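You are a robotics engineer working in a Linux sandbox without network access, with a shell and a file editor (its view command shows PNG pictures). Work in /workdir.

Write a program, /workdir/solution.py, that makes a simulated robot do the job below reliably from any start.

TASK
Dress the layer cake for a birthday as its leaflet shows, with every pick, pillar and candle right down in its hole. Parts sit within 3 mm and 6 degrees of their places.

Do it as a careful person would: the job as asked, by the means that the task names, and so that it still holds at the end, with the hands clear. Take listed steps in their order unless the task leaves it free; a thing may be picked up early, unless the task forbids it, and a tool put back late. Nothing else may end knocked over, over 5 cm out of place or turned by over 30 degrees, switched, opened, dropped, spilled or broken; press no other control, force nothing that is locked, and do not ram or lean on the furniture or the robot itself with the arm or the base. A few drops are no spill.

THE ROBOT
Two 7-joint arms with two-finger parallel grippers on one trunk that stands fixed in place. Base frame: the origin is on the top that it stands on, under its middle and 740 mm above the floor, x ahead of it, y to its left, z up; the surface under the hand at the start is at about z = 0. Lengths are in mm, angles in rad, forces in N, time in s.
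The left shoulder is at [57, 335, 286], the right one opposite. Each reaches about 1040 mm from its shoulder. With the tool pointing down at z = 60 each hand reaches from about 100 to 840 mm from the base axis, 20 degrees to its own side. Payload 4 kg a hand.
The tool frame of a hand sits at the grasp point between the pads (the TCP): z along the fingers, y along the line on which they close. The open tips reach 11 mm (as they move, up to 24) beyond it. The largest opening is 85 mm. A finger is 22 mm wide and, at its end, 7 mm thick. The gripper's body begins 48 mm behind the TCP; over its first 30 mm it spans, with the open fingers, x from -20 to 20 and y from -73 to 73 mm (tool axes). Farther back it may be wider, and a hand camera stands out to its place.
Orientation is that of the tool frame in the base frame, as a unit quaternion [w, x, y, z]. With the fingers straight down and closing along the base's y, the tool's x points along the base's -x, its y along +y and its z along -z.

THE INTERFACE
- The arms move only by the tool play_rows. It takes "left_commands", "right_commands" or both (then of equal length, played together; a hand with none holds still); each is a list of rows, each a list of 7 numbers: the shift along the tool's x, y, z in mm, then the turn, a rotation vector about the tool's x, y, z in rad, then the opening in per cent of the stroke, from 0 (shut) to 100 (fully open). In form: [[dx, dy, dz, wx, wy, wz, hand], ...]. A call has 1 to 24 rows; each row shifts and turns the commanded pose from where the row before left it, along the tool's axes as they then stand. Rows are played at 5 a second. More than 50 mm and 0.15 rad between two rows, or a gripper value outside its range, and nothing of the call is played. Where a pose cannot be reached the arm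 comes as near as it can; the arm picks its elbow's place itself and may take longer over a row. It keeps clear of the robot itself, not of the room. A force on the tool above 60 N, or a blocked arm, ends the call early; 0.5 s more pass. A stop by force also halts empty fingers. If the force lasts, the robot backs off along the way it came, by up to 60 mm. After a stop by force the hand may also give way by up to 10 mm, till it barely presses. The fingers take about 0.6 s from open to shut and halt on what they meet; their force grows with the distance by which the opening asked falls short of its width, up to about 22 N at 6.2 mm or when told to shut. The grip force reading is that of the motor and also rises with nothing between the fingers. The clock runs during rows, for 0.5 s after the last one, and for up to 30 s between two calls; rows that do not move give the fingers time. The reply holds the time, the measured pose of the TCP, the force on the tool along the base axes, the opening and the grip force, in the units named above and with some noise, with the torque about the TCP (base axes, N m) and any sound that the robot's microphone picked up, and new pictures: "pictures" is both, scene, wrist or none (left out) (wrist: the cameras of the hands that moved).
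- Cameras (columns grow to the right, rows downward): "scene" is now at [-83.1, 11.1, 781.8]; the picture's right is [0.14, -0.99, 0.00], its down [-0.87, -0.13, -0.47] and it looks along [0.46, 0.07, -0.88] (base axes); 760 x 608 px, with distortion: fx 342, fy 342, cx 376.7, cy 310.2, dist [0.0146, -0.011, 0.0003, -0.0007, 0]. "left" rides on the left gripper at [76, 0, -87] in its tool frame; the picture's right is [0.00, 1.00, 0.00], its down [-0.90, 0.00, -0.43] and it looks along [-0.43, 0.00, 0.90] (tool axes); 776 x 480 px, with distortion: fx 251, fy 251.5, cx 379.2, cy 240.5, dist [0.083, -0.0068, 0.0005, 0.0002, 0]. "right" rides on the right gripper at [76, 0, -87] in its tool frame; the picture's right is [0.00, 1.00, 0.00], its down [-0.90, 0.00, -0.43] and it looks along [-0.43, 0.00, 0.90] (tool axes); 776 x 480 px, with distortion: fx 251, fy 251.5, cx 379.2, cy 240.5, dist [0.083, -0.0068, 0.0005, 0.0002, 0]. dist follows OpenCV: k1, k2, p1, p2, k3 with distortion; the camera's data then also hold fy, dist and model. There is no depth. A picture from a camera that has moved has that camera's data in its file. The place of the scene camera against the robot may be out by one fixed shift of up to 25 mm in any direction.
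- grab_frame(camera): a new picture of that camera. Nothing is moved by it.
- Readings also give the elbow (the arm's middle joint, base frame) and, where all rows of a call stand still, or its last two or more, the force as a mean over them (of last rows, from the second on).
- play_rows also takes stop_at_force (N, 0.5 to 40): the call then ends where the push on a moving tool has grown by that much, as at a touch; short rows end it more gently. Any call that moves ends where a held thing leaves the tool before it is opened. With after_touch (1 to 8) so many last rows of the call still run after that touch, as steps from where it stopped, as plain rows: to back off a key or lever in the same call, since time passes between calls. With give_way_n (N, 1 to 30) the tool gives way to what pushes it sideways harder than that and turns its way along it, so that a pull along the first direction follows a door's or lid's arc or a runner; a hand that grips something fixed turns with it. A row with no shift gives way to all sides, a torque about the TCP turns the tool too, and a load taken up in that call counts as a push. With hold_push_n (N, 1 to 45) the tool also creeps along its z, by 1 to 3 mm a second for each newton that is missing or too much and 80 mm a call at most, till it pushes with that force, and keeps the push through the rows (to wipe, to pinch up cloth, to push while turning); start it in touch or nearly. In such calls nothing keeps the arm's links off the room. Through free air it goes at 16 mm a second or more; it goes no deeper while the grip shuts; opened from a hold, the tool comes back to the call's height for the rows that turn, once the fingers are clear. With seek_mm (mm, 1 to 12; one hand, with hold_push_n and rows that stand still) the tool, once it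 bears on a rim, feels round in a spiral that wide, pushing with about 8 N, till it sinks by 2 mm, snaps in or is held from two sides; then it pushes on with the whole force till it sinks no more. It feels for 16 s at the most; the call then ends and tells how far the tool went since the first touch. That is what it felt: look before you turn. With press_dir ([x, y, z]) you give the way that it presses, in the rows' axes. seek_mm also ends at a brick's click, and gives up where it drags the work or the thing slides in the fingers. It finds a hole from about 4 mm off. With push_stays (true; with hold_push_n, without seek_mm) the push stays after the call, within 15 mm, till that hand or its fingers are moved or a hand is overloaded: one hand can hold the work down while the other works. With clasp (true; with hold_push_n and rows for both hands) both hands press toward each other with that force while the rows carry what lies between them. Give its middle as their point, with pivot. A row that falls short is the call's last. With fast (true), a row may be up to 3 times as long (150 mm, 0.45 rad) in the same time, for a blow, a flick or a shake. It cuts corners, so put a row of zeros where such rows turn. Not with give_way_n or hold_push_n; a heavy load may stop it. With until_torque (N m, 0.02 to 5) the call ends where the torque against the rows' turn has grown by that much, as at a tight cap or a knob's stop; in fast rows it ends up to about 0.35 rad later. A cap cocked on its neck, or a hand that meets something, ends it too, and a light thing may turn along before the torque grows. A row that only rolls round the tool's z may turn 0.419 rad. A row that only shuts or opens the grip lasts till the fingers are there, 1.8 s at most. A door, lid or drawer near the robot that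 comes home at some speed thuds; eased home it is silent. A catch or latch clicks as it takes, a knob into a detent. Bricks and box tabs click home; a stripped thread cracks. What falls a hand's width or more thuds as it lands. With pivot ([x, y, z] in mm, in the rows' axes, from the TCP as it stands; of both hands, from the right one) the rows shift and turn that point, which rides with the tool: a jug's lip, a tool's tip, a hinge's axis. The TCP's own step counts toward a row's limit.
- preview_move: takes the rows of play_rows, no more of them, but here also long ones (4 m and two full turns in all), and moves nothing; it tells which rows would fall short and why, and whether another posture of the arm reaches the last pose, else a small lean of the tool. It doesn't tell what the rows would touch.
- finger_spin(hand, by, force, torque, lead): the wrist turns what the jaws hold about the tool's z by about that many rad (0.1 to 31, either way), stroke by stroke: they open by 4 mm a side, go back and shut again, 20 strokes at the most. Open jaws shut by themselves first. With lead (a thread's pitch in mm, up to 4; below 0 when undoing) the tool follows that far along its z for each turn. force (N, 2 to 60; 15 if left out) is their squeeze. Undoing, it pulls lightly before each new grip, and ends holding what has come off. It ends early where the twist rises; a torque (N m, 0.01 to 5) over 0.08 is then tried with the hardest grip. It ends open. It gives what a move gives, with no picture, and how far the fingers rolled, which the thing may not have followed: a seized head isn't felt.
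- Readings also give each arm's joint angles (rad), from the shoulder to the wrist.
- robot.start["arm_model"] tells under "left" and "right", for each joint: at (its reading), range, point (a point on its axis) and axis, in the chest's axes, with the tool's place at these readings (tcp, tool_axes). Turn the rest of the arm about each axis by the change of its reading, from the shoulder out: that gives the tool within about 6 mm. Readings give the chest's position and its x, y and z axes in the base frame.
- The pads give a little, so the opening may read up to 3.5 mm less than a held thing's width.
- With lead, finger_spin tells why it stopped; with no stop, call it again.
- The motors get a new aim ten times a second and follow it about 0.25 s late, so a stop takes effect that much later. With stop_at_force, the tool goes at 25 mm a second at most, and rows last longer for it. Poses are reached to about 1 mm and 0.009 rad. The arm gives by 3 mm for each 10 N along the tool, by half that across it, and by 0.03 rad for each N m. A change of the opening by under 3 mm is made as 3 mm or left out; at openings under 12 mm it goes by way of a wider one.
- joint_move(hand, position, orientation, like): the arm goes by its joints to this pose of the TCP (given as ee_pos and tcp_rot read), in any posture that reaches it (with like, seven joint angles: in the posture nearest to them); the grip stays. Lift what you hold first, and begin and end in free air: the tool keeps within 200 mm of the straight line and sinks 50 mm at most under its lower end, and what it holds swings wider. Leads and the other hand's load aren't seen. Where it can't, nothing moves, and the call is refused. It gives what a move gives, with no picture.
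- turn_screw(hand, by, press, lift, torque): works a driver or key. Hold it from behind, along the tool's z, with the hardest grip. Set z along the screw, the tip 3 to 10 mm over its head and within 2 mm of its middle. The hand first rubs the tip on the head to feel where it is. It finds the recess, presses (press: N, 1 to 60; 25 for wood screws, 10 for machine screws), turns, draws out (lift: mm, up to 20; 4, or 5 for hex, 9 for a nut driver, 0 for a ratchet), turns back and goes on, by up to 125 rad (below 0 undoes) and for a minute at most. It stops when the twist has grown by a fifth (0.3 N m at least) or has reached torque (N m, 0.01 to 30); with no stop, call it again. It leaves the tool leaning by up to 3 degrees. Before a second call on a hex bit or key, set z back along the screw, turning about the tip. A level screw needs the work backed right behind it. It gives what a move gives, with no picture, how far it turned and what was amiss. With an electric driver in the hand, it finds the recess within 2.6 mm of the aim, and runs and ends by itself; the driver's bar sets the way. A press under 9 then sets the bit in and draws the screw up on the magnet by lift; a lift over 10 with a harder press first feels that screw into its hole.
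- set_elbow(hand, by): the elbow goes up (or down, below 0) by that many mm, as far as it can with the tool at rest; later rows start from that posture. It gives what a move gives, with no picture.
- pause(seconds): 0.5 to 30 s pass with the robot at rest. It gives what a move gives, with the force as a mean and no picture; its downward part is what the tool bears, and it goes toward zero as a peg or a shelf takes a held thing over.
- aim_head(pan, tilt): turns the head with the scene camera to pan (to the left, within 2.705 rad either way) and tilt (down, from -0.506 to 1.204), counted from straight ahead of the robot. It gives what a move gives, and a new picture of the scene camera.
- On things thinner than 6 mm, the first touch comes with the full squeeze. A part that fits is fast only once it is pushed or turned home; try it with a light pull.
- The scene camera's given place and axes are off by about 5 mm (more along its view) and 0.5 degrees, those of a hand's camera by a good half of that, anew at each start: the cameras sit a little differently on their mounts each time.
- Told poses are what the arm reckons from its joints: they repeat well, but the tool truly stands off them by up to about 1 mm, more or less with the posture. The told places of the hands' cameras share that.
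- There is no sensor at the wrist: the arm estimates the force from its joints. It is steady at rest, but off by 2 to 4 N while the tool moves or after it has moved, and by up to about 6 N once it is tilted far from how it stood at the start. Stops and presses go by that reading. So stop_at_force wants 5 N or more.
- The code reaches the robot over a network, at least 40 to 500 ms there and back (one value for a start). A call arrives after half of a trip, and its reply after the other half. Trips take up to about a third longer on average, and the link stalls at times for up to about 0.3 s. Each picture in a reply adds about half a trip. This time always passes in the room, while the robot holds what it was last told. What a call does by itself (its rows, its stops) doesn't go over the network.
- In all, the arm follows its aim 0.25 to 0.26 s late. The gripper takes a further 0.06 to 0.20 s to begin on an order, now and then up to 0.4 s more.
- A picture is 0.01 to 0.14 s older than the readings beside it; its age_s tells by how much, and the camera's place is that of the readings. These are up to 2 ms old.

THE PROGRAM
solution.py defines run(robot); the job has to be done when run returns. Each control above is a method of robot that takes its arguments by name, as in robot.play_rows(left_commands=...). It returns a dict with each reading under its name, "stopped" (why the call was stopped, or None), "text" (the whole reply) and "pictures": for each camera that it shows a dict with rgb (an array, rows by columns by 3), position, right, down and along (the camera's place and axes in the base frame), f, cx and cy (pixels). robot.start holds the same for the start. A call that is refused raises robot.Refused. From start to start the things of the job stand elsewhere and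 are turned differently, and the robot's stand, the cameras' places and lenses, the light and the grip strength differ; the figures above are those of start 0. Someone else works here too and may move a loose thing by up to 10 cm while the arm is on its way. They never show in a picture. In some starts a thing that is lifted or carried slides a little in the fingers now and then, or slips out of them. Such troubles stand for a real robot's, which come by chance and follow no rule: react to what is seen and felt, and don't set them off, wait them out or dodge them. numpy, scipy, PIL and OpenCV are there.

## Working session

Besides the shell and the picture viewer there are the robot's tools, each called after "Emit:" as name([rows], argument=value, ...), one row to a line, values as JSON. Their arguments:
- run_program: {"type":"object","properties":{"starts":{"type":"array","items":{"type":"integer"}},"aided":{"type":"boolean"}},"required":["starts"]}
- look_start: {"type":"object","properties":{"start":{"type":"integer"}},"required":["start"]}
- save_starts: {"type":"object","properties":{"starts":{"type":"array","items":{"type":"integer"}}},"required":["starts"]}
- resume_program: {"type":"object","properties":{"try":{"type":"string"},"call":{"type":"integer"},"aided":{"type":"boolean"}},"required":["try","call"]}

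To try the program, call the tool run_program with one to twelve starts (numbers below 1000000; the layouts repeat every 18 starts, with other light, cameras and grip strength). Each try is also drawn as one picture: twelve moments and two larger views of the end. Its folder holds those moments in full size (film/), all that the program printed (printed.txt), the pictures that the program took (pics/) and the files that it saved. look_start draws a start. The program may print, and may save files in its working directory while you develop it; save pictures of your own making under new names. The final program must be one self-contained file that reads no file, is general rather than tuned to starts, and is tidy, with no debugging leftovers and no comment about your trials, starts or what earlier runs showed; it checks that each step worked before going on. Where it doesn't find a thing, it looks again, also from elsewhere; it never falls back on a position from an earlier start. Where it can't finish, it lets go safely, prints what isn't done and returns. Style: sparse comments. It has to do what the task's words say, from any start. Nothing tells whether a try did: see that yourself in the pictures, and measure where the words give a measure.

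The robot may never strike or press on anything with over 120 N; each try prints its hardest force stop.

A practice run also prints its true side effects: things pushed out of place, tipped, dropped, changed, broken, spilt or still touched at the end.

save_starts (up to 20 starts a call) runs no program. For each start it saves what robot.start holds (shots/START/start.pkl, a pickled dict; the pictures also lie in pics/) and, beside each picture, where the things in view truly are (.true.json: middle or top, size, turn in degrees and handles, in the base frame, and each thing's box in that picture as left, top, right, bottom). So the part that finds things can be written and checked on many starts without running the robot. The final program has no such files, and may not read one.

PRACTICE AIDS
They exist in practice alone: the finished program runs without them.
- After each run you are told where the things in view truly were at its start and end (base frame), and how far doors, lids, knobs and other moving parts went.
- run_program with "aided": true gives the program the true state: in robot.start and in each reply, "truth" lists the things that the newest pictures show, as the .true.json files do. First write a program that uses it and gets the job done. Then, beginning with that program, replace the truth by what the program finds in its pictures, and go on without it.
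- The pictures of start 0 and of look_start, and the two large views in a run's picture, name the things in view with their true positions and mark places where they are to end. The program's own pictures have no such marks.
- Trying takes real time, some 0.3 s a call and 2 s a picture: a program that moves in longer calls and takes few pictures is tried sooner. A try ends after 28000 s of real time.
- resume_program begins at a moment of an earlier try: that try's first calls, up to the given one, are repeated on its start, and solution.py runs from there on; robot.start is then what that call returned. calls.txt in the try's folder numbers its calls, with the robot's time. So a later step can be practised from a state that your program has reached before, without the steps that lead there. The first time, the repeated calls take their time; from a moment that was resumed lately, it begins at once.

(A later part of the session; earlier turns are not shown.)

```bash
cd /workdir && cp -r src src_033 && cat build.py && wc -l src/*.py && cat src/h_job.py
```

```text
import glob,sys,re
src=''.join(open(f).read() for f in sorted(glob.glob('/workdir/src/[a-y]_*.py')))
dev=src+'\n\n'+open('/workdir/xlog.py').read()
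open('/workdir/lib.py','w').write(dev)
mode=sys.argv[1] if len(sys.argv)>1 else ''
if mode=='dev': open('/workdir/solution.py','w').write(dev+''.join(open(f).read() for f in sys.argv[2:]))
if mode=='final': open('/workdir/solution.py','w').write(''.join(l for l in src.splitlines(True) if not l.rstrip().endswith('#dev')).rstrip('\n')+'\n')
   116 src/a_math.py
   135 src/b_kin.py
   184 src/c_things.py
   467 src/d_view.py
   300 src/e_arm.py
   212 src/f_plan.py
   399 src/g_survey.py
   433 src/h_job.py
  2246 total
# ---------------------------------------------------------------- the job

def seats(kind, mouths, yaw=0.0):
    return upright(*(mouths - DEPTH[kind] * Z).T, np.arctan2(mouths[:, 1], mouths[:, 0]) + yaw)


# The leaflet's steps: the kind of part, what bears it, and its poses on that.
STEPS = [(BEE, CAKE, seats(BEE, BEE_HOLES, np.pi / 2)),
         (PILLAR, CAKE, seats(PILLAR, PILLAR_HOLES + 0.6 * Z)),
         (PLATE, CAKE, seats(PLATE, grid(0, 0, CAKE_TOP + 51.6), np.pi / 3)),
         (HEXAGON, PLATE, seats(HEXAGON, CELLS + 4.5 * Z)),
         (HIVE, PLATE, seats(HIVE, grid(0, 0, 73))),
         (HOLDER, HEXAGON, seats(HOLDER, grid(0, 0, HEX_TOP))),
         (CANDLE, HOLDER, seats(CANDLE, grid(0, 0, 33)))]
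# Where to try, around the measured place, for a hole that was missed.
PROBES = np.vstack([np.zeros((2, 3)), ring(0, 1.2, 4)])
HOVER = 25


def misplacement(kind, pose, seat):
    """How far a part is off its seat, where 1 is the most that may pass."""
    middle = shift(kind.centre)
    error = untwist(inv(seat @ middle) @ pose @ middle)
    note("  off", error[:3], np.degrees(error[3:]))  #dev
    lean = 0.055 if kind in (PLATE, HEXAGON) else 0.17
    return max(norm(error[:2]) / 3, abs(error[2]) / 2.8, norm(error[3:5]) / lean, bool(kind.symmetry) * abs(error[5]) / 0.09)


class Job(Survey):
    def __init__(self, robot):
        super().__init__(robot)
        self.seat_in_doubt = False
        self.spared = self.side_view = None
        self.nooks, self.vain_searches = [], 0

    def confirm(self, thing, view):
        """Measures a loose part and its neighbours anew."""
        there = self.refit(thing, [view])
        if thing.merit < SURE - 0.1 and thing.level is not None and thing.kind in STEMS:
            there = self.reconsider(thing, view)
        if not there:
            self.lose(thing)
            for rack in [rack for rack in self.things if stands_in(thing, rack)]:
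                self.forget(rack, rack.centre)
            raise Trouble(f"the {thing.kind.name} is not where it was")
        self.review(view, thing, *[rack for rack in self.things if stands_in(thing, rack)])
        for other in self.around(thing):
            if other.kind in COUNTS and not other.placed and distance(thing.centre, [other]) < 50:
                if not self.refit(other, [view], 2.0) and other.kind not in STEMS and not stands_in(thing, other):
                    self.forget(other, other.centre)
                    raise Trouble(f"the {other.kind.name} has been moved")
        self.views.append(view)
        self.find(False, 1)

    def inspect(self, thing):
        """Looks at a part till it has been seen well from two sides."""
        for _ in range(2):
            close = [view for view in thing.views if view.scale(thing.centre) > 0.9]
            ways = np.array([unit(view.eye - thing.centre) for view in close]).reshape(-1, 3)
            if close and (thing.kind not in STEMS or thing.merit > SURE - 0.1 and (ways @ ways.T).min() < 0.92):
                return
            near = np.vstack([thing.centre, apply(thing.pose, thing.kind.balls[::5, :3])])
            self.confirm(thing, self.look(near, 170, 25, apart=close, but=[thing]))

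    def pick(self, thing, seat):
        """Takes a part up; returns the arm that has it.

        One that can't be had where it lies is pushed away. Where that is no help, the plate beside it is taken instead."""
        with contextlib.suppress(NoWay):
            self.inspect(thing)
        stubborn = thing.level == 0 and thing.failures % 4 == 0
        for arm, goal, width, use in () if stubborn else pick_plans(self.arms, thing, seat, self.spared):
            arm.opening = width + PLAY
            if arm.try_travel(np.array([arm.above(goal, 75), goal])):
                break
        else:
            for plate in self.all(PLATE):
                if plate.failures < 2 and self.hems_in(plate, thing):
                    plate.failures += 1
                    return self.pick(plate, seat)
            self.push_free(thing)
            raise Trouble(f"the {thing.kind.name} can't be gripped where it is")
        planned = inv(goal) @ thing.pose
        note("  plan", arm.name, use, "w", width, "gap %.1f" % lane(goal, width, arm.obstacles(thing)), goal[:3, 2], planned[:3, 3], planned[:3, 2])  #dev
        for level in (75, 35):
            arm.move(shift(level * Z) @ goal, 20, stop_at_force=10)
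            self.confirm(thing, self.snap(arm)[0])
            goal = follow(goal, planned, thing)
            if lane(goal, width, arm.obstacles(thing)) < 0.3 or norm(untwist(inv(arm.pose) @ goal)[3:]) > 0.25:
                raise NoWay(f"the {thing.kind.name} lies otherwise than it seemed")
        arm.move(shift(12 * Z) @ goal, 5, stop_at_force=7)
        aim = arm.settle(goal, 12, 0.7)
        arm.follow(line(arm.aim, aim, 2.5), stop_at_force=6)
        arm.settle(goal, 0, 0.35, 2)
        if thing.kind is HEXAGON:
            caught = arm.close_softly()
        else:
            arm.set_opening(0)
            caught = max(width - 5, 2) < arm.width < width + 4
        note("  closed", arm.width, untwist(inv(goal) @ arm.pose)[:3], arm.force, truth(thing))  #dev
        if not caught:
            arm.set_opening(width + PLAY)
            self.lose(thing)
            raise Trouble(f"the fingers missed the {thing.kind.name}")
        arm.hold(thing, use)
        arm.follow(line(aim, shift(45 * Z) @ aim, 8))
        arm.rise()
        self.check_hold(arm)
        return arm

    def hems_in(self, plate, thing):
        tried = thing.failures > 1 or any(norm(nook - thing.centre) < 120 for nook in self.nooks)
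        return (tried and not plate.placed and thing.kind in STEMS and thing.level == 0
                and room(place_balls(thing.pose, thing.kind.balls), [plate]) < 30)

    def push_free(self, wanted):
        """Pushes a part out of a corner of the table with shut fingers; a part that lies against it goes first."""
        heap = [thing for thing in self.around(wanted) if thing.kind in STEMS and thing.level == 0
                and room(place_balls(thing.pose, thing.kind.balls), [wanted]) < 8] + [wanted]
        for thing, arm, way in (plan for part in heap if part.level == 0
                                for plan in push_plans(self.arms, part, self.table, self.nooks)):
            arm.opening = 0
            if arm.try_travel(np.array([arm.above(way[0]), *way])):
                break
        else:
            raise NoWay(f"the {wanted.kind.name} can't be got at")
        note("  push", thing.kind.name, arm.name, way[2][:3, 2], way[3][:3, 3] - way[2][:3, 3])  #dev
        self.nooks.append(thing.centre)
        arm.move(way[0], 20, stop_at_force=10)
        self.confirm(thing, self.snap(arm)[0])
        if room(arm.hand(way[2]), [thing]) < 1:
            raise NoWay(f"the {thing.kind.name} lies otherwise than it seemed")
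        try:
            arm.follow(polyline([arm.pose, way[1], shift(15 * Z) @ way[2]], 8), stop_at_force=8)
            aim = arm.settle(way[2], 15, 0.8)
            arm.follow(line(arm.aim, aim, 2.5), stop_at_force=6)
            for part in [part for part in heap if part in self.things]:
                self.forget(part, wanted.centre + (way[3][:3, 3] - way[2][:3, 3]) * (thing is wanted))
            arm.follow(line(aim, aim @ inv(way[2]) @ way[3], 4), stop_at_force=6)
        finally:
            lifted = shift((way[1][2, 3] - arm.pose[2, 3]) * Z) @ arm.pose
            arm.follow(polyline([arm.pose, lifted, lifted @ shift(-70 * Z)], 15))

    def check_hold(self, arm):
        thing = arm.held
        gone = arm.width < 2
        if thing.kind is HEXAGON:
            views = self.snap(arm)
            gone = (agreement(HEXAGON, thing.pose, views[0], self.around(thing))[0] < 0
                    and self.fit_grip(arm, views)[1] < 0.45)
        if gone:
            note("  GONE", truth(thing))  #dev
            arm.held = None
            self.forget(thing, thing.centre)
            raise Trouble(f"the {thing.kind.name} has left the fingers")

    def measure_grip(self, arm, views):
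        grip, match = self.fit_grip(arm, views)
        if match < 0.3 + 0.1 * (arm.held.kind is HEXAGON):
            raise Trouble(f"the {arm.held.kind.name} can't be made out in the hand")
        arm.grip, arm.held.pose = grip, arm.pose @ grip

    def hand_over(self, giver):
        thing, taker = giver.held, giver.other
        width = TOP_GRIP[thing.kind][1]

        def grips():
            free = receiving_grips(thing.kind, giver.grip, giver.width)
            if not len(free):
                raise NoWay(f"the other hand can't get at the {thing.kind.name}")
            return free

        def ways(give, take):
            return np.array([give, give @ shift(-70 * Z)]), np.array([take @ shift(-60 * Z), take])

        taker.opening = width + 2 * PLAY
        for give, take in meetings(giver, taker, grips(), self.cake):
            out, into = ways(give, take)
            if taker.posture_for(into) is not None and giver.try_travel(out):
                break
        else:
            raise NoWay("the hands find no place to meet")
        if not taker.try_travel(into, True):
            taker.travel(into)
            giver.travel(out, True)
        for standoff in (30, 0):
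            self.check_hold(giver)
            self.measure_grip(giver, self.snap(taker, giver))
            options = thing.pose @ grips()
            take = options[norm(untwist(inv(take) @ options)[:, 3:]).argmin()]
            taker.move(take @ shift(-standoff * Z), 6, stop_at_force=8)
        taker.settle(take, 0, 0.7)
        taker.set_opening(0)
        note("  taken", taker.width, taker.force, giver.force, truth(thing))  #dev
        if taker.width < width - 6:
            taker.set_opening(width + 2 * PLAY)
            raise Trouble(f"the {taker.name} hand missed the {thing.kind.name}")
        giver.held = None
        giver.set_opening(giver.width + 14)
        taker.hold(thing, "place")
        giver.move(giver.pose @ shift(-70 * Z), 15)
        self.check_hold(taker)
        return taker

    def align(self, view, base):
        """Shifts a view so that it shows a thing where that is known to be."""
        seen = fit_nearby(base.kind, base.pose, [view], self.around(base), loose(1.5, 0.001), base.centre - view.eye)[0]
        view.told = shift(base.pose[:3, 3] - seen[:3, 3]) @ view.told
        note("  side off", base.pose[:3, 3] - seen[:3, 3])  #dev

    def both_views(self, arm, base):
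        """Pictures from both hands, made to agree on the thing that is to bear a part."""
        own, self.side_view = self.snap(arm, arm.other)
        if not self.refit(base, [own], 1.0):
            raise Trouble(f"the {base.kind.name} is not where it was")
        self.align(self.side_view, base)
        return [own, self.side_view]

    def sight(self, arm, base, seat):
        """Measures the held part and its seat; returns the hand's pose with the part on that."""
        self.measure_grip(arm, self.both_views(arm, base))
        return nearest(arm.held, base.pose @ seat) @ inv(arm.grip)

    def line_up(self, arm, base, seat, goal):
        thing = arm.held
        for _ in range(3):
            arm.move(shift((DEPTH[thing.kind] + HOVER) * Z) @ goal, 8)
            last, goal = goal, self.sight(arm, base, seat)
            if lane(goal, TOP_GRIP[thing.kind][1], arm.obstacles()) < 0:
                raise Trouble(f"the {thing.kind.name} has slid in the fingers")
            step = untwist(inv(last) @ goal)
            if norm(step[:3]) < 2 and norm(step[3:]) < 0.04:
                break
        return goal

    def insert(self, arm, base, seat):
        thing = arm.held
        kind, depth = thing.kind, DEPTH[thing.kind]
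        goals = placings(arm, arm.grip, thing, base.pose @ seat)
        if not any(arm.try_travel(np.array([arm.above(goal, depth + 60), goal])) for goal in goals):
            raise NoWay(f"the {kind.name} can't be brought to its place")
        self.check_hold(arm)
        own = self.snap(arm)[0]
        if not self.refit(base, [own]):
            raise Trouble(f"the {base.kind.name} is not where it was")
        goal = nearest(thing, base.pose @ seat) @ inv(arm.grip)
        arm.move(shift((depth + HOVER) * Z) @ goal, 5, stop_at_force=8)
        mouth = (base.pose @ seat)[:3, 3] + depth * Z
        apart = [own, self.side_view] if arm.tries > 1 and self.seat_in_doubt else [own]
        self.aim_camera(mouth + np.array([14, 5, 22, 32, 42])[:, None] * Z, 160, 56, apart=apart, but=[thing])
        self.seat_in_doubt = True
        for probe in PROBES:
            goal = self.line_up(arm, base, seat, goal)
            arm.move(shift(probe + (depth + 5) * Z) @ goal, 5)
            aim = arm.settle(shift(probe) @ goal, depth + 5, 0.35)
            note("  tip", truth(thing))  #dev
            if arm.lower(aim, depth, kind is HEXAGON) < 2.1:
                return self.release(arm)
            arm.follow(line(arm.aim, shift((depth + 12) * Z) @ aim, 6))
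            if is_askew(kind, arm.width):
                arm.use = "move"
                break
        raise Trouble(f"the {kind.name} does not go into its place")

    def release(self, arm):
        thing, arm.held = arm.held, None
        thing.views, thing.level = [], None
        arm.set_opening(max(arm.width, TOP_GRIP[thing.kind][1]) + PLAY)
        arm.follow(line(arm.aim, shift(45 * Z) @ arm.aim, 9))

    def check_seat(self, kind, base, seat, views):
        """Notes what the views show on a seat; tells whether that is its part, right down."""
        goal = base.pose @ seat
        supposed = [thing for thing in self.all(kind) if not thing.placed and norm(thing.pose[:3, 3] - goal[:3, 3]) < 30]
        for thing in supposed:
            self.forget(thing, thing.centre)
        merit, pose = 0, goal
        for up in np.arange(0, DEPTH[kind] + 3, 4.5):
            if merit < 0.55:
                found, match, count = fit(kind, shift(up * Z) @ goal, views, self.around(), loose(2, 0.08), exact=2)
                merit, pose = max((merit, pose), (match * count / (count + 8) - 0.05 * (up > 0), found), key=lambda one: one[0])
        note("  seated %.2f n %d" % (merit, count), truth(Thing(kind, pose)))  #dev
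        if merit < 0.33:
            return False
        thing = self.add(kind, pose)
        thing.failures = sum(other.failures for other in supposed)
        if misplacement(kind, pose, goal) < 0.95 + 0.05 * thing.failures:
            thing.pose, thing.placed = upright(*pose[:2, 3], goal[2, 3], yaw_of(pose)), True
            base.riders.append(thing)
            self.seat_in_doubt, self.spared = False, None
        return thing.placed

    def check_seat_again(self, kind, base, seat):
        self.seat_in_doubt = False
        near = apply(base.pose @ seat, np.vstack([kind.centre + DEPTH[kind] / 2 * Z, kind.balls[::5, :3]]))
        loose_parts = [thing for thing in self.all(kind) if not thing.placed]
        views = [self.look(near, 170, 30, but=loose_parts)]
        self.refit(base, views)
        views.append(self.look(near, 170, 50, apart=views, but=loose_parts))
        self.align(views[1], base)
        return self.check_seat(kind, base, seat, views)

    def put_down(self, arm):
        """Lays the held part on a free place of the table."""
        thing = arm.held
        inner = ndimage.binary_erosion(self.table.inside, iterations=int(thing.kind.radius / self.table.step))
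        spots = self.table.points[inner[self.table.inside]][::47]
        spots = spots[distance(spots + 10 * Z, arm.obstacles(), far=200.0) > thing.kind.radius]
        lying = shift(-thing.centre) @ thing.pose
        if arm.pose[2, 2] > -0.45:
            lying = turn("y", np.pi) @ arm.grip
        poses = turn("z", rad(np.arange(0, 360, 30))) @ lying @ inv(arm.grip)
        poses = shift(spots + (0.5 - height(arm.hand(poses[0]))) * Z)[:, None] @ poses
        costs = norm(spots - self.cake.pose[:3, 3]) / 150 + crampedness(spots, thing, arm.obstacles())
        poses, costs = poses[np.argsort(costs)[:200]], np.sort(costs)[:200]
        costs = costs[:, None] + np.array([arm.awkwardness(row) + 50 * (room(arm.hand(row), arm.obstacles()) < 15) for row in poses])
        for i in np.argsort(costs.min(1))[:min(50, (costs.min(1) < 40).sum())]:
            goal = poses[i, costs[i].argmin()]
            if arm.try_travel(np.array([arm.above(goal), goal])):
                arm.move(shift(15 * Z) @ goal, 5, stop_at_force=8)
                arm.play(line(arm.aim, goal, 1.5), stop_at_force=5)
                self.forget(thing, thing.centre)
                self.release(arm)
                return arm.rise()
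        raise NoWay(f"there is no free place for the {thing.kind.name}")

    def recover(self):
        """Brings both hands into free air and out of the scene camera's sight of the cake."""
        for arm in self.arms:
            if arm.other.held and norm(arm.other.held.centre - arm.pose[:3, 3]) < 55:
                arm.move(arm.pose @ shift(-70 * Z), 15)
        for arm in self.arms:
            arm.rise()
            if arm.held:
                self.check_hold(arm)
        if self.cake:
            self.clear_sight()

    def choose(self, kind):
        """The part to take next: one that has got onto the cake, or else the one with the most room."""
        if self.astray & set(self.missing()):
            self.search(self.astray, 3, True)
        self.astray = set()
        if kind in self.missing():
            self.search([kind, RACK_SEATS.get(kind, [kind])[0]], 16, True)
        parts = [thing for thing in self.all(kind) if not thing.placed]
        if not parts:
            self.start_afresh()
            self.vain_searches += 1
            raise (Lost if self.vain_searches > 6 else Trouble)(f"no {kind.name} is to be seen")
        self.vain_searches = 0
        thing = max(parts, key=lambda part: (distance(part.centre, self.around(part)) - 100 * part.failures
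                                             + 600 * (part.centre[2] > CAKE_TOP - 10)))
        note("==", kind.name, truth(thing))  #dev
        thing.failures += 1
        return thing

    def mount(self, kind, base, seat):
        self.views = [self.overview()]
        self.track_cake(self.views[0])
        arm = next((arm for arm in self.arms if arm.held), None)
        if not arm and self.seat_in_doubt and self.check_seat_again(kind, base, seat):
            return
        arm = arm or self.pick(self.choose(kind), base.pose @ seat)
        arm.tries += 1
        if arm.use == "move" or arm.tries > 2 or arm.held.kind is not kind:
            self.spared = arm if arm.use == "place" and arm.tries > 2 else None
            self.put_down(arm)
            raise Trouble(f"the {kind.name} has to be gripped anew")
        if arm.use == "hand over":
            arm = self.hand_over(arm)
        self.insert(arm, base, seat)
        if not self.check_seat(kind, base, seat, self.both_views(arm, base)):
            raise Trouble(f"the {kind.name} does not sit in its place")

    def insist(self, action, tries):
        """Tries a step till it works, and leaves the hands in free air."""
        for attempt in range(1, tries + 1):
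            if attempt % 12 == 0:
                self.start_afresh()
            try:
                for arm in self.arms:
                    arm.rise()
                return action()
            except (Trouble, ValueError, IndexError) as trouble:
                last = trouble
                note("!! ", trouble if isinstance(trouble, Trouble) else traceback.format_exc())  #dev
            for _ in range(3):
                with contextlib.suppress(Trouble):
                    self.recover()
                    break
            if isinstance(last, Lost):
                break
        raise Trouble(last)

    def finish(self):
        """Leaves both hands empty and clear of the cake."""
        for arm in self.arms:
            if arm.held:
                self.put_down(arm)
        self.recover()


def follow(goal, planned, thing):
    """The grip that keeps its place on a part whose pose has been measured anew."""
    part = thing.pose if thing.kind.symmetry else frame(thing.pose[:3, 3], thing.pose[:3, 2], (goal @ planned)[:3, 0])
    moved = part @ inv(planned)
    return shift(Z * max(goal[2, 3] - moved[2, 3], 0) * (goal[2, 3] < 32)) @ moved


def nearest(thing, seat):
    """The seat, turned by the part's symmetry to where the part stands now."""
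    angle = yaw_of(inv(seat) @ thing.pose)
    return seat @ turn("z", angle - (wrap(angle, 2 * np.pi / thing.kind.symmetry) if thing.kind.symmetry else 0))


def run(robot):
    job = Job(robot)
    watch(job)  #dev
    done = 0
    try:
        job.insist(job.get_bearings, 4)
        job.insist(lambda: job.search(COUNTS, 14, False), 3)
        surveyed(job)  #dev
        for kind, bearer, poses in STEPS:
            for base in job.all(bearer):
                for seat in poses:
                    job.insist(lambda: job.mount(kind, base, seat), 45)
            done += 1
    except Trouble as trouble:
        print(f"Not done: {', '.join(step[0].name for step in STEPS[done:])} ({trouble}).")
    with contextlib.suppress(Trouble):
        job.insist(job.finish, 3)
```

```bash
cd /workdir && cat xlog.py && cat t/i3.py && cat rp.py
```

```text
import pickle,time,traceback,os
np.set_printoptions(precision=1,suppress=True,linewidth=200)
DEV=dict(job=None,truth=[],t=0,log=None,n=0,calls=0,quiet=False)
def note(*a):
    s=' '.join(str(x) for x in a)
    if DEV['log']: DEV['log'].write('%4d %3d %3d %s\n'%(DEV['t'],DEV['calls'],DEV['n'],s)); DEV['log'].flush()
    elif not DEV['quiet']: print(s)
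def kname(kind): return next(k for k,v in globals().items() if v is kind)
def record(S,views,reply):
    if not DEV['log']: return
    for w in views:
        d={k:v for k,v in vars(w).items() if k not in('rgb','colours','camera','raw')}
        d.update(camera=w.camera.name,jpg=cv2.imencode('.jpg',w.raw[...,::-1],[cv2.IMWRITE_JPEG_QUALITY,97,cv2.IMWRITE_JPEG_SAMPLING_FACTOR,cv2.IMWRITE_JPEG_SAMPLING_FACTOR_444])[1])
        st=dict(view=d,cams={k:dict(vars(c)) for k,c in S.cameras.items()},things=[(kname(t.kind),t.pose.copy(),t.placed) for t in S.things],
                arms=[dict(pose=a.pose,q=a.q,width=a.width,grip=a.grip,held=S.things.index(a.held) if a.held in S.things else None) for a in S.arms],truth=reply.get('truth'),t=DEV['t'])
        with open('views.pkl','ab') as f: pickle.dump(st,f)
        DEV['n']+=1
def change(a,b,kind):
    return 'd %s %s'%(apply(b,kind.centre[None])[0]-apply(a,kind.centre[None])[0],np.degrees(a[:3,:3]@untwist(inv(a)@b)[3:]))
def truth(th):
    c=th.centre; s='at %s yaw %.0f tilt %.0f'%(c,np.degrees(yaw_of(th.pose)),np.degrees(np.arccos(th.pose[2,2].clip(-1,1))))
    tr=[t for t in DEV['truth'] or [] if t['name'].split()[-1]==th.kind.name.split()[-1] and t['name']!='layer cake']
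    if tr:
        t=min(tr,key=lambda t:norm(c-t['centre']))
        if norm(c-t['centre'])<40: s+=' TRUE %s yaw %s tilt %s'%(np.array(t['centre'])-c,t['yaw'],t['tilt'])
    return s
class Spy:
    def __init__(s,r): s.r=r; s.Refused=r.Refused; s.start=r.start
    def __getattr__(s,k):
        def f(**a):
            try: o=getattr(s.r,k)(**a)
            except s.Refused as e: note('REFUSED',k,e); raise
            DEV['calls']+=1; DEV['t']=o.get('time',DEV['t'])
            if o.get('truth'): DEV['truth']=o['truth']
            with open('calls.pkl','ab') as fh: pickle.dump(dict(n=DEV['calls'],k=k,a=a,o={x:o[x] for x in o if x not in('pictures','truth','text','arm_model')},aims=[x.aim for x in DEV['job'].arms]),fh)
            if DEV['calls']>=DEV.get('limit',1e9): raise KeyboardInterrupt
            if o.get('stopped'):
                note('STOP',k,o['stopped'][:90])
                if 'blocked' in o['stopped'] or 'force' in o['stopped'] and 'asked' not in o['stopped']:
                    note('   at',{x:o[x] for x in o if x.endswith(('ee_pos','angles','ft_force'))},{x:a[x] for x in a if x in('position','like')})
                    DEV['job'].overview()
            for l in o.get('text','').splitlines():
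                if l.lower().startswith(('sound','heard','microphone')) or 'thud' in l: note('SOUND',l[:150])
            return o
        return f
def watch(job):
    DEV.update(job=job,log=open('log.txt','w'))
    job.robot=Spy(job.robot)
    for a in job.arms: a.robot=job.robot
    record(job,job.views,job.robot.start)
def surveyed(job):
    note('SURVEYED missing',[k.name for k in job.missing()],'cpu',round(time.process_time()))
    for c in job.cameras.values(): note(c.name,untwist(c.mount)*[1,1,1,1e3,1e3,1e3])
    if os.path.exists('/workdir/ONLY_SURVEY'): raise Trouble('survey only')
    _insist=job.insist
    def insist(action,tries):
        try: return _insist(action,tries)
        except Trouble as e:
            note('GAVE UP',e)
            if sum(t.placed for t in job.things)>7 or any(t.placed for t in job.all(PILLAR)) or all(t.placed for t in job.all(BEE)) and len(job.all(BEE))==6: raise
            DEV['gaveup']=DEV.get('gaveup',0)+1
            if DEV['gaveup']>2: raise
    if DEV['truth']: job.insist=insist
import sys,time; sys.path.insert(0,'/workdir')
from rp import *
DEV['quiet']=True
for run,n,i in (('030',153,156),('030',149,40),('030',158,40),('030',148,40),('030',161,40),('030',151,50),('029',135,40),('029',139,40),('029',156,40),('028',120,40),('028',121,40),('028',123,40)):
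    J=at(run,n,i); p=J.all(PLATE)
    if not p or any(a.held for a in J.arms): print(n,'skip'); continue
    p=p[0]; old=p.centre.round(); t=time.time(); seat=J.cake.pose@STEPS[0][2][0]
    for arm,goal,width,use in pick_plans(J.arms,p,seat,None):
        arm.opening=width+PLAY
        if arm.try_travel(np.array([arm.above(goal,75),goal])): break
    else: print(n,'no plan'); continue
    t1=time.time()-t
    arm.move(goal); arm.set_opening(12); arm.hold(p,use); arm.rise(); g=arm.grip
    rel=J.release; got=[]
    J.release=lambda a:(got.append(a.held.centre),rel(a))
    try: J.put_down(arm)
    except Trouble as e:
        print(n,"FAIL",e); continue
    p.pose=shift(got[0]-p.kind.centre)
    plan=next(iter(pick_plans(J.arms,p,J.cake.pose@STEPS[2][2][0],None)),[None]*4)
    print(n,old,arm.name,use,'->',got[0].round(),'gap %.0f'%(distance(got[0]*[1,1,0]+10*Z,J.around(),far=300.)-77),'then',plan[0] and plan[0].name,plan[3],'cpu %.0f %.0f'%(t1,time.time()-t))
"""replay planning from a recorded state: J=at(run,n,i)"""
import lib,fake,sys
from hv import *
def at(run,n,i,D=None,trace=True):
    D=D or data(run,n); F=fake.Fake(n%18); J=state(D,i,n,Job(F))
    for a in J.arms: F.q[a.name]=a.q.copy(); F.w[a.name]=a.width; a.aim=a.pose; a.opening=0 if a.held else a.width
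    c=J.all(NEXT_PLACE)[0].pose; fixed=[J.things[0],J.leaflet]
    J.table=Floor(0,lambda p:(distance(p+12*Z,fixed)>-6)&(norm(p)<850)&(distance(p,[Thing(WORK_PLACE,c)])<0))
    rep=F.rep; w0={a.name:a.width for a in J.arms}
    def rep2():
        o=rep()
        for a in J.arms:
            if a.held: o[a.name+'_gripper_width']=w0[a.name]
        return o
    F.rep=rep2
    for t in J.things:
        if t.kind in COUNTS and not t.placed and not (t.kind in RACK_SEATS and t.pose[2,2]>0.9): t.level=0
        t.merit=.8
    J.D=D
    return J
_ot=Arm.travel
def trace():
    def tr(s,poses,shared=False):
        try: _ot(s,poses,shared); print('  travel ok',s.name,poses[0][:3,3].round(),shared)
        except NoWay as e:
            g=s.posture_for(poses,shared); g2=s.posture_for(poses,True)
            ends=np.array([s.q]+([g] if g is not None else []))
            print('  FAIL',s.name,'from',s.pose[:3,3].round(),s.pose[:3,2],'to',poses[0][:3,3].round(),poses[0][:3,2],shared,str(e)[-12:],'post',g is not None,g2 is not None,'room',s.free_room(ends,False),s.free_room(ends,True),'other',s.other.pose[:3,3].round(),sys._getframe(2).f_code.co_name,'slack',slack(s.q).round(2)); raise
    Arm.travel=tr
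```

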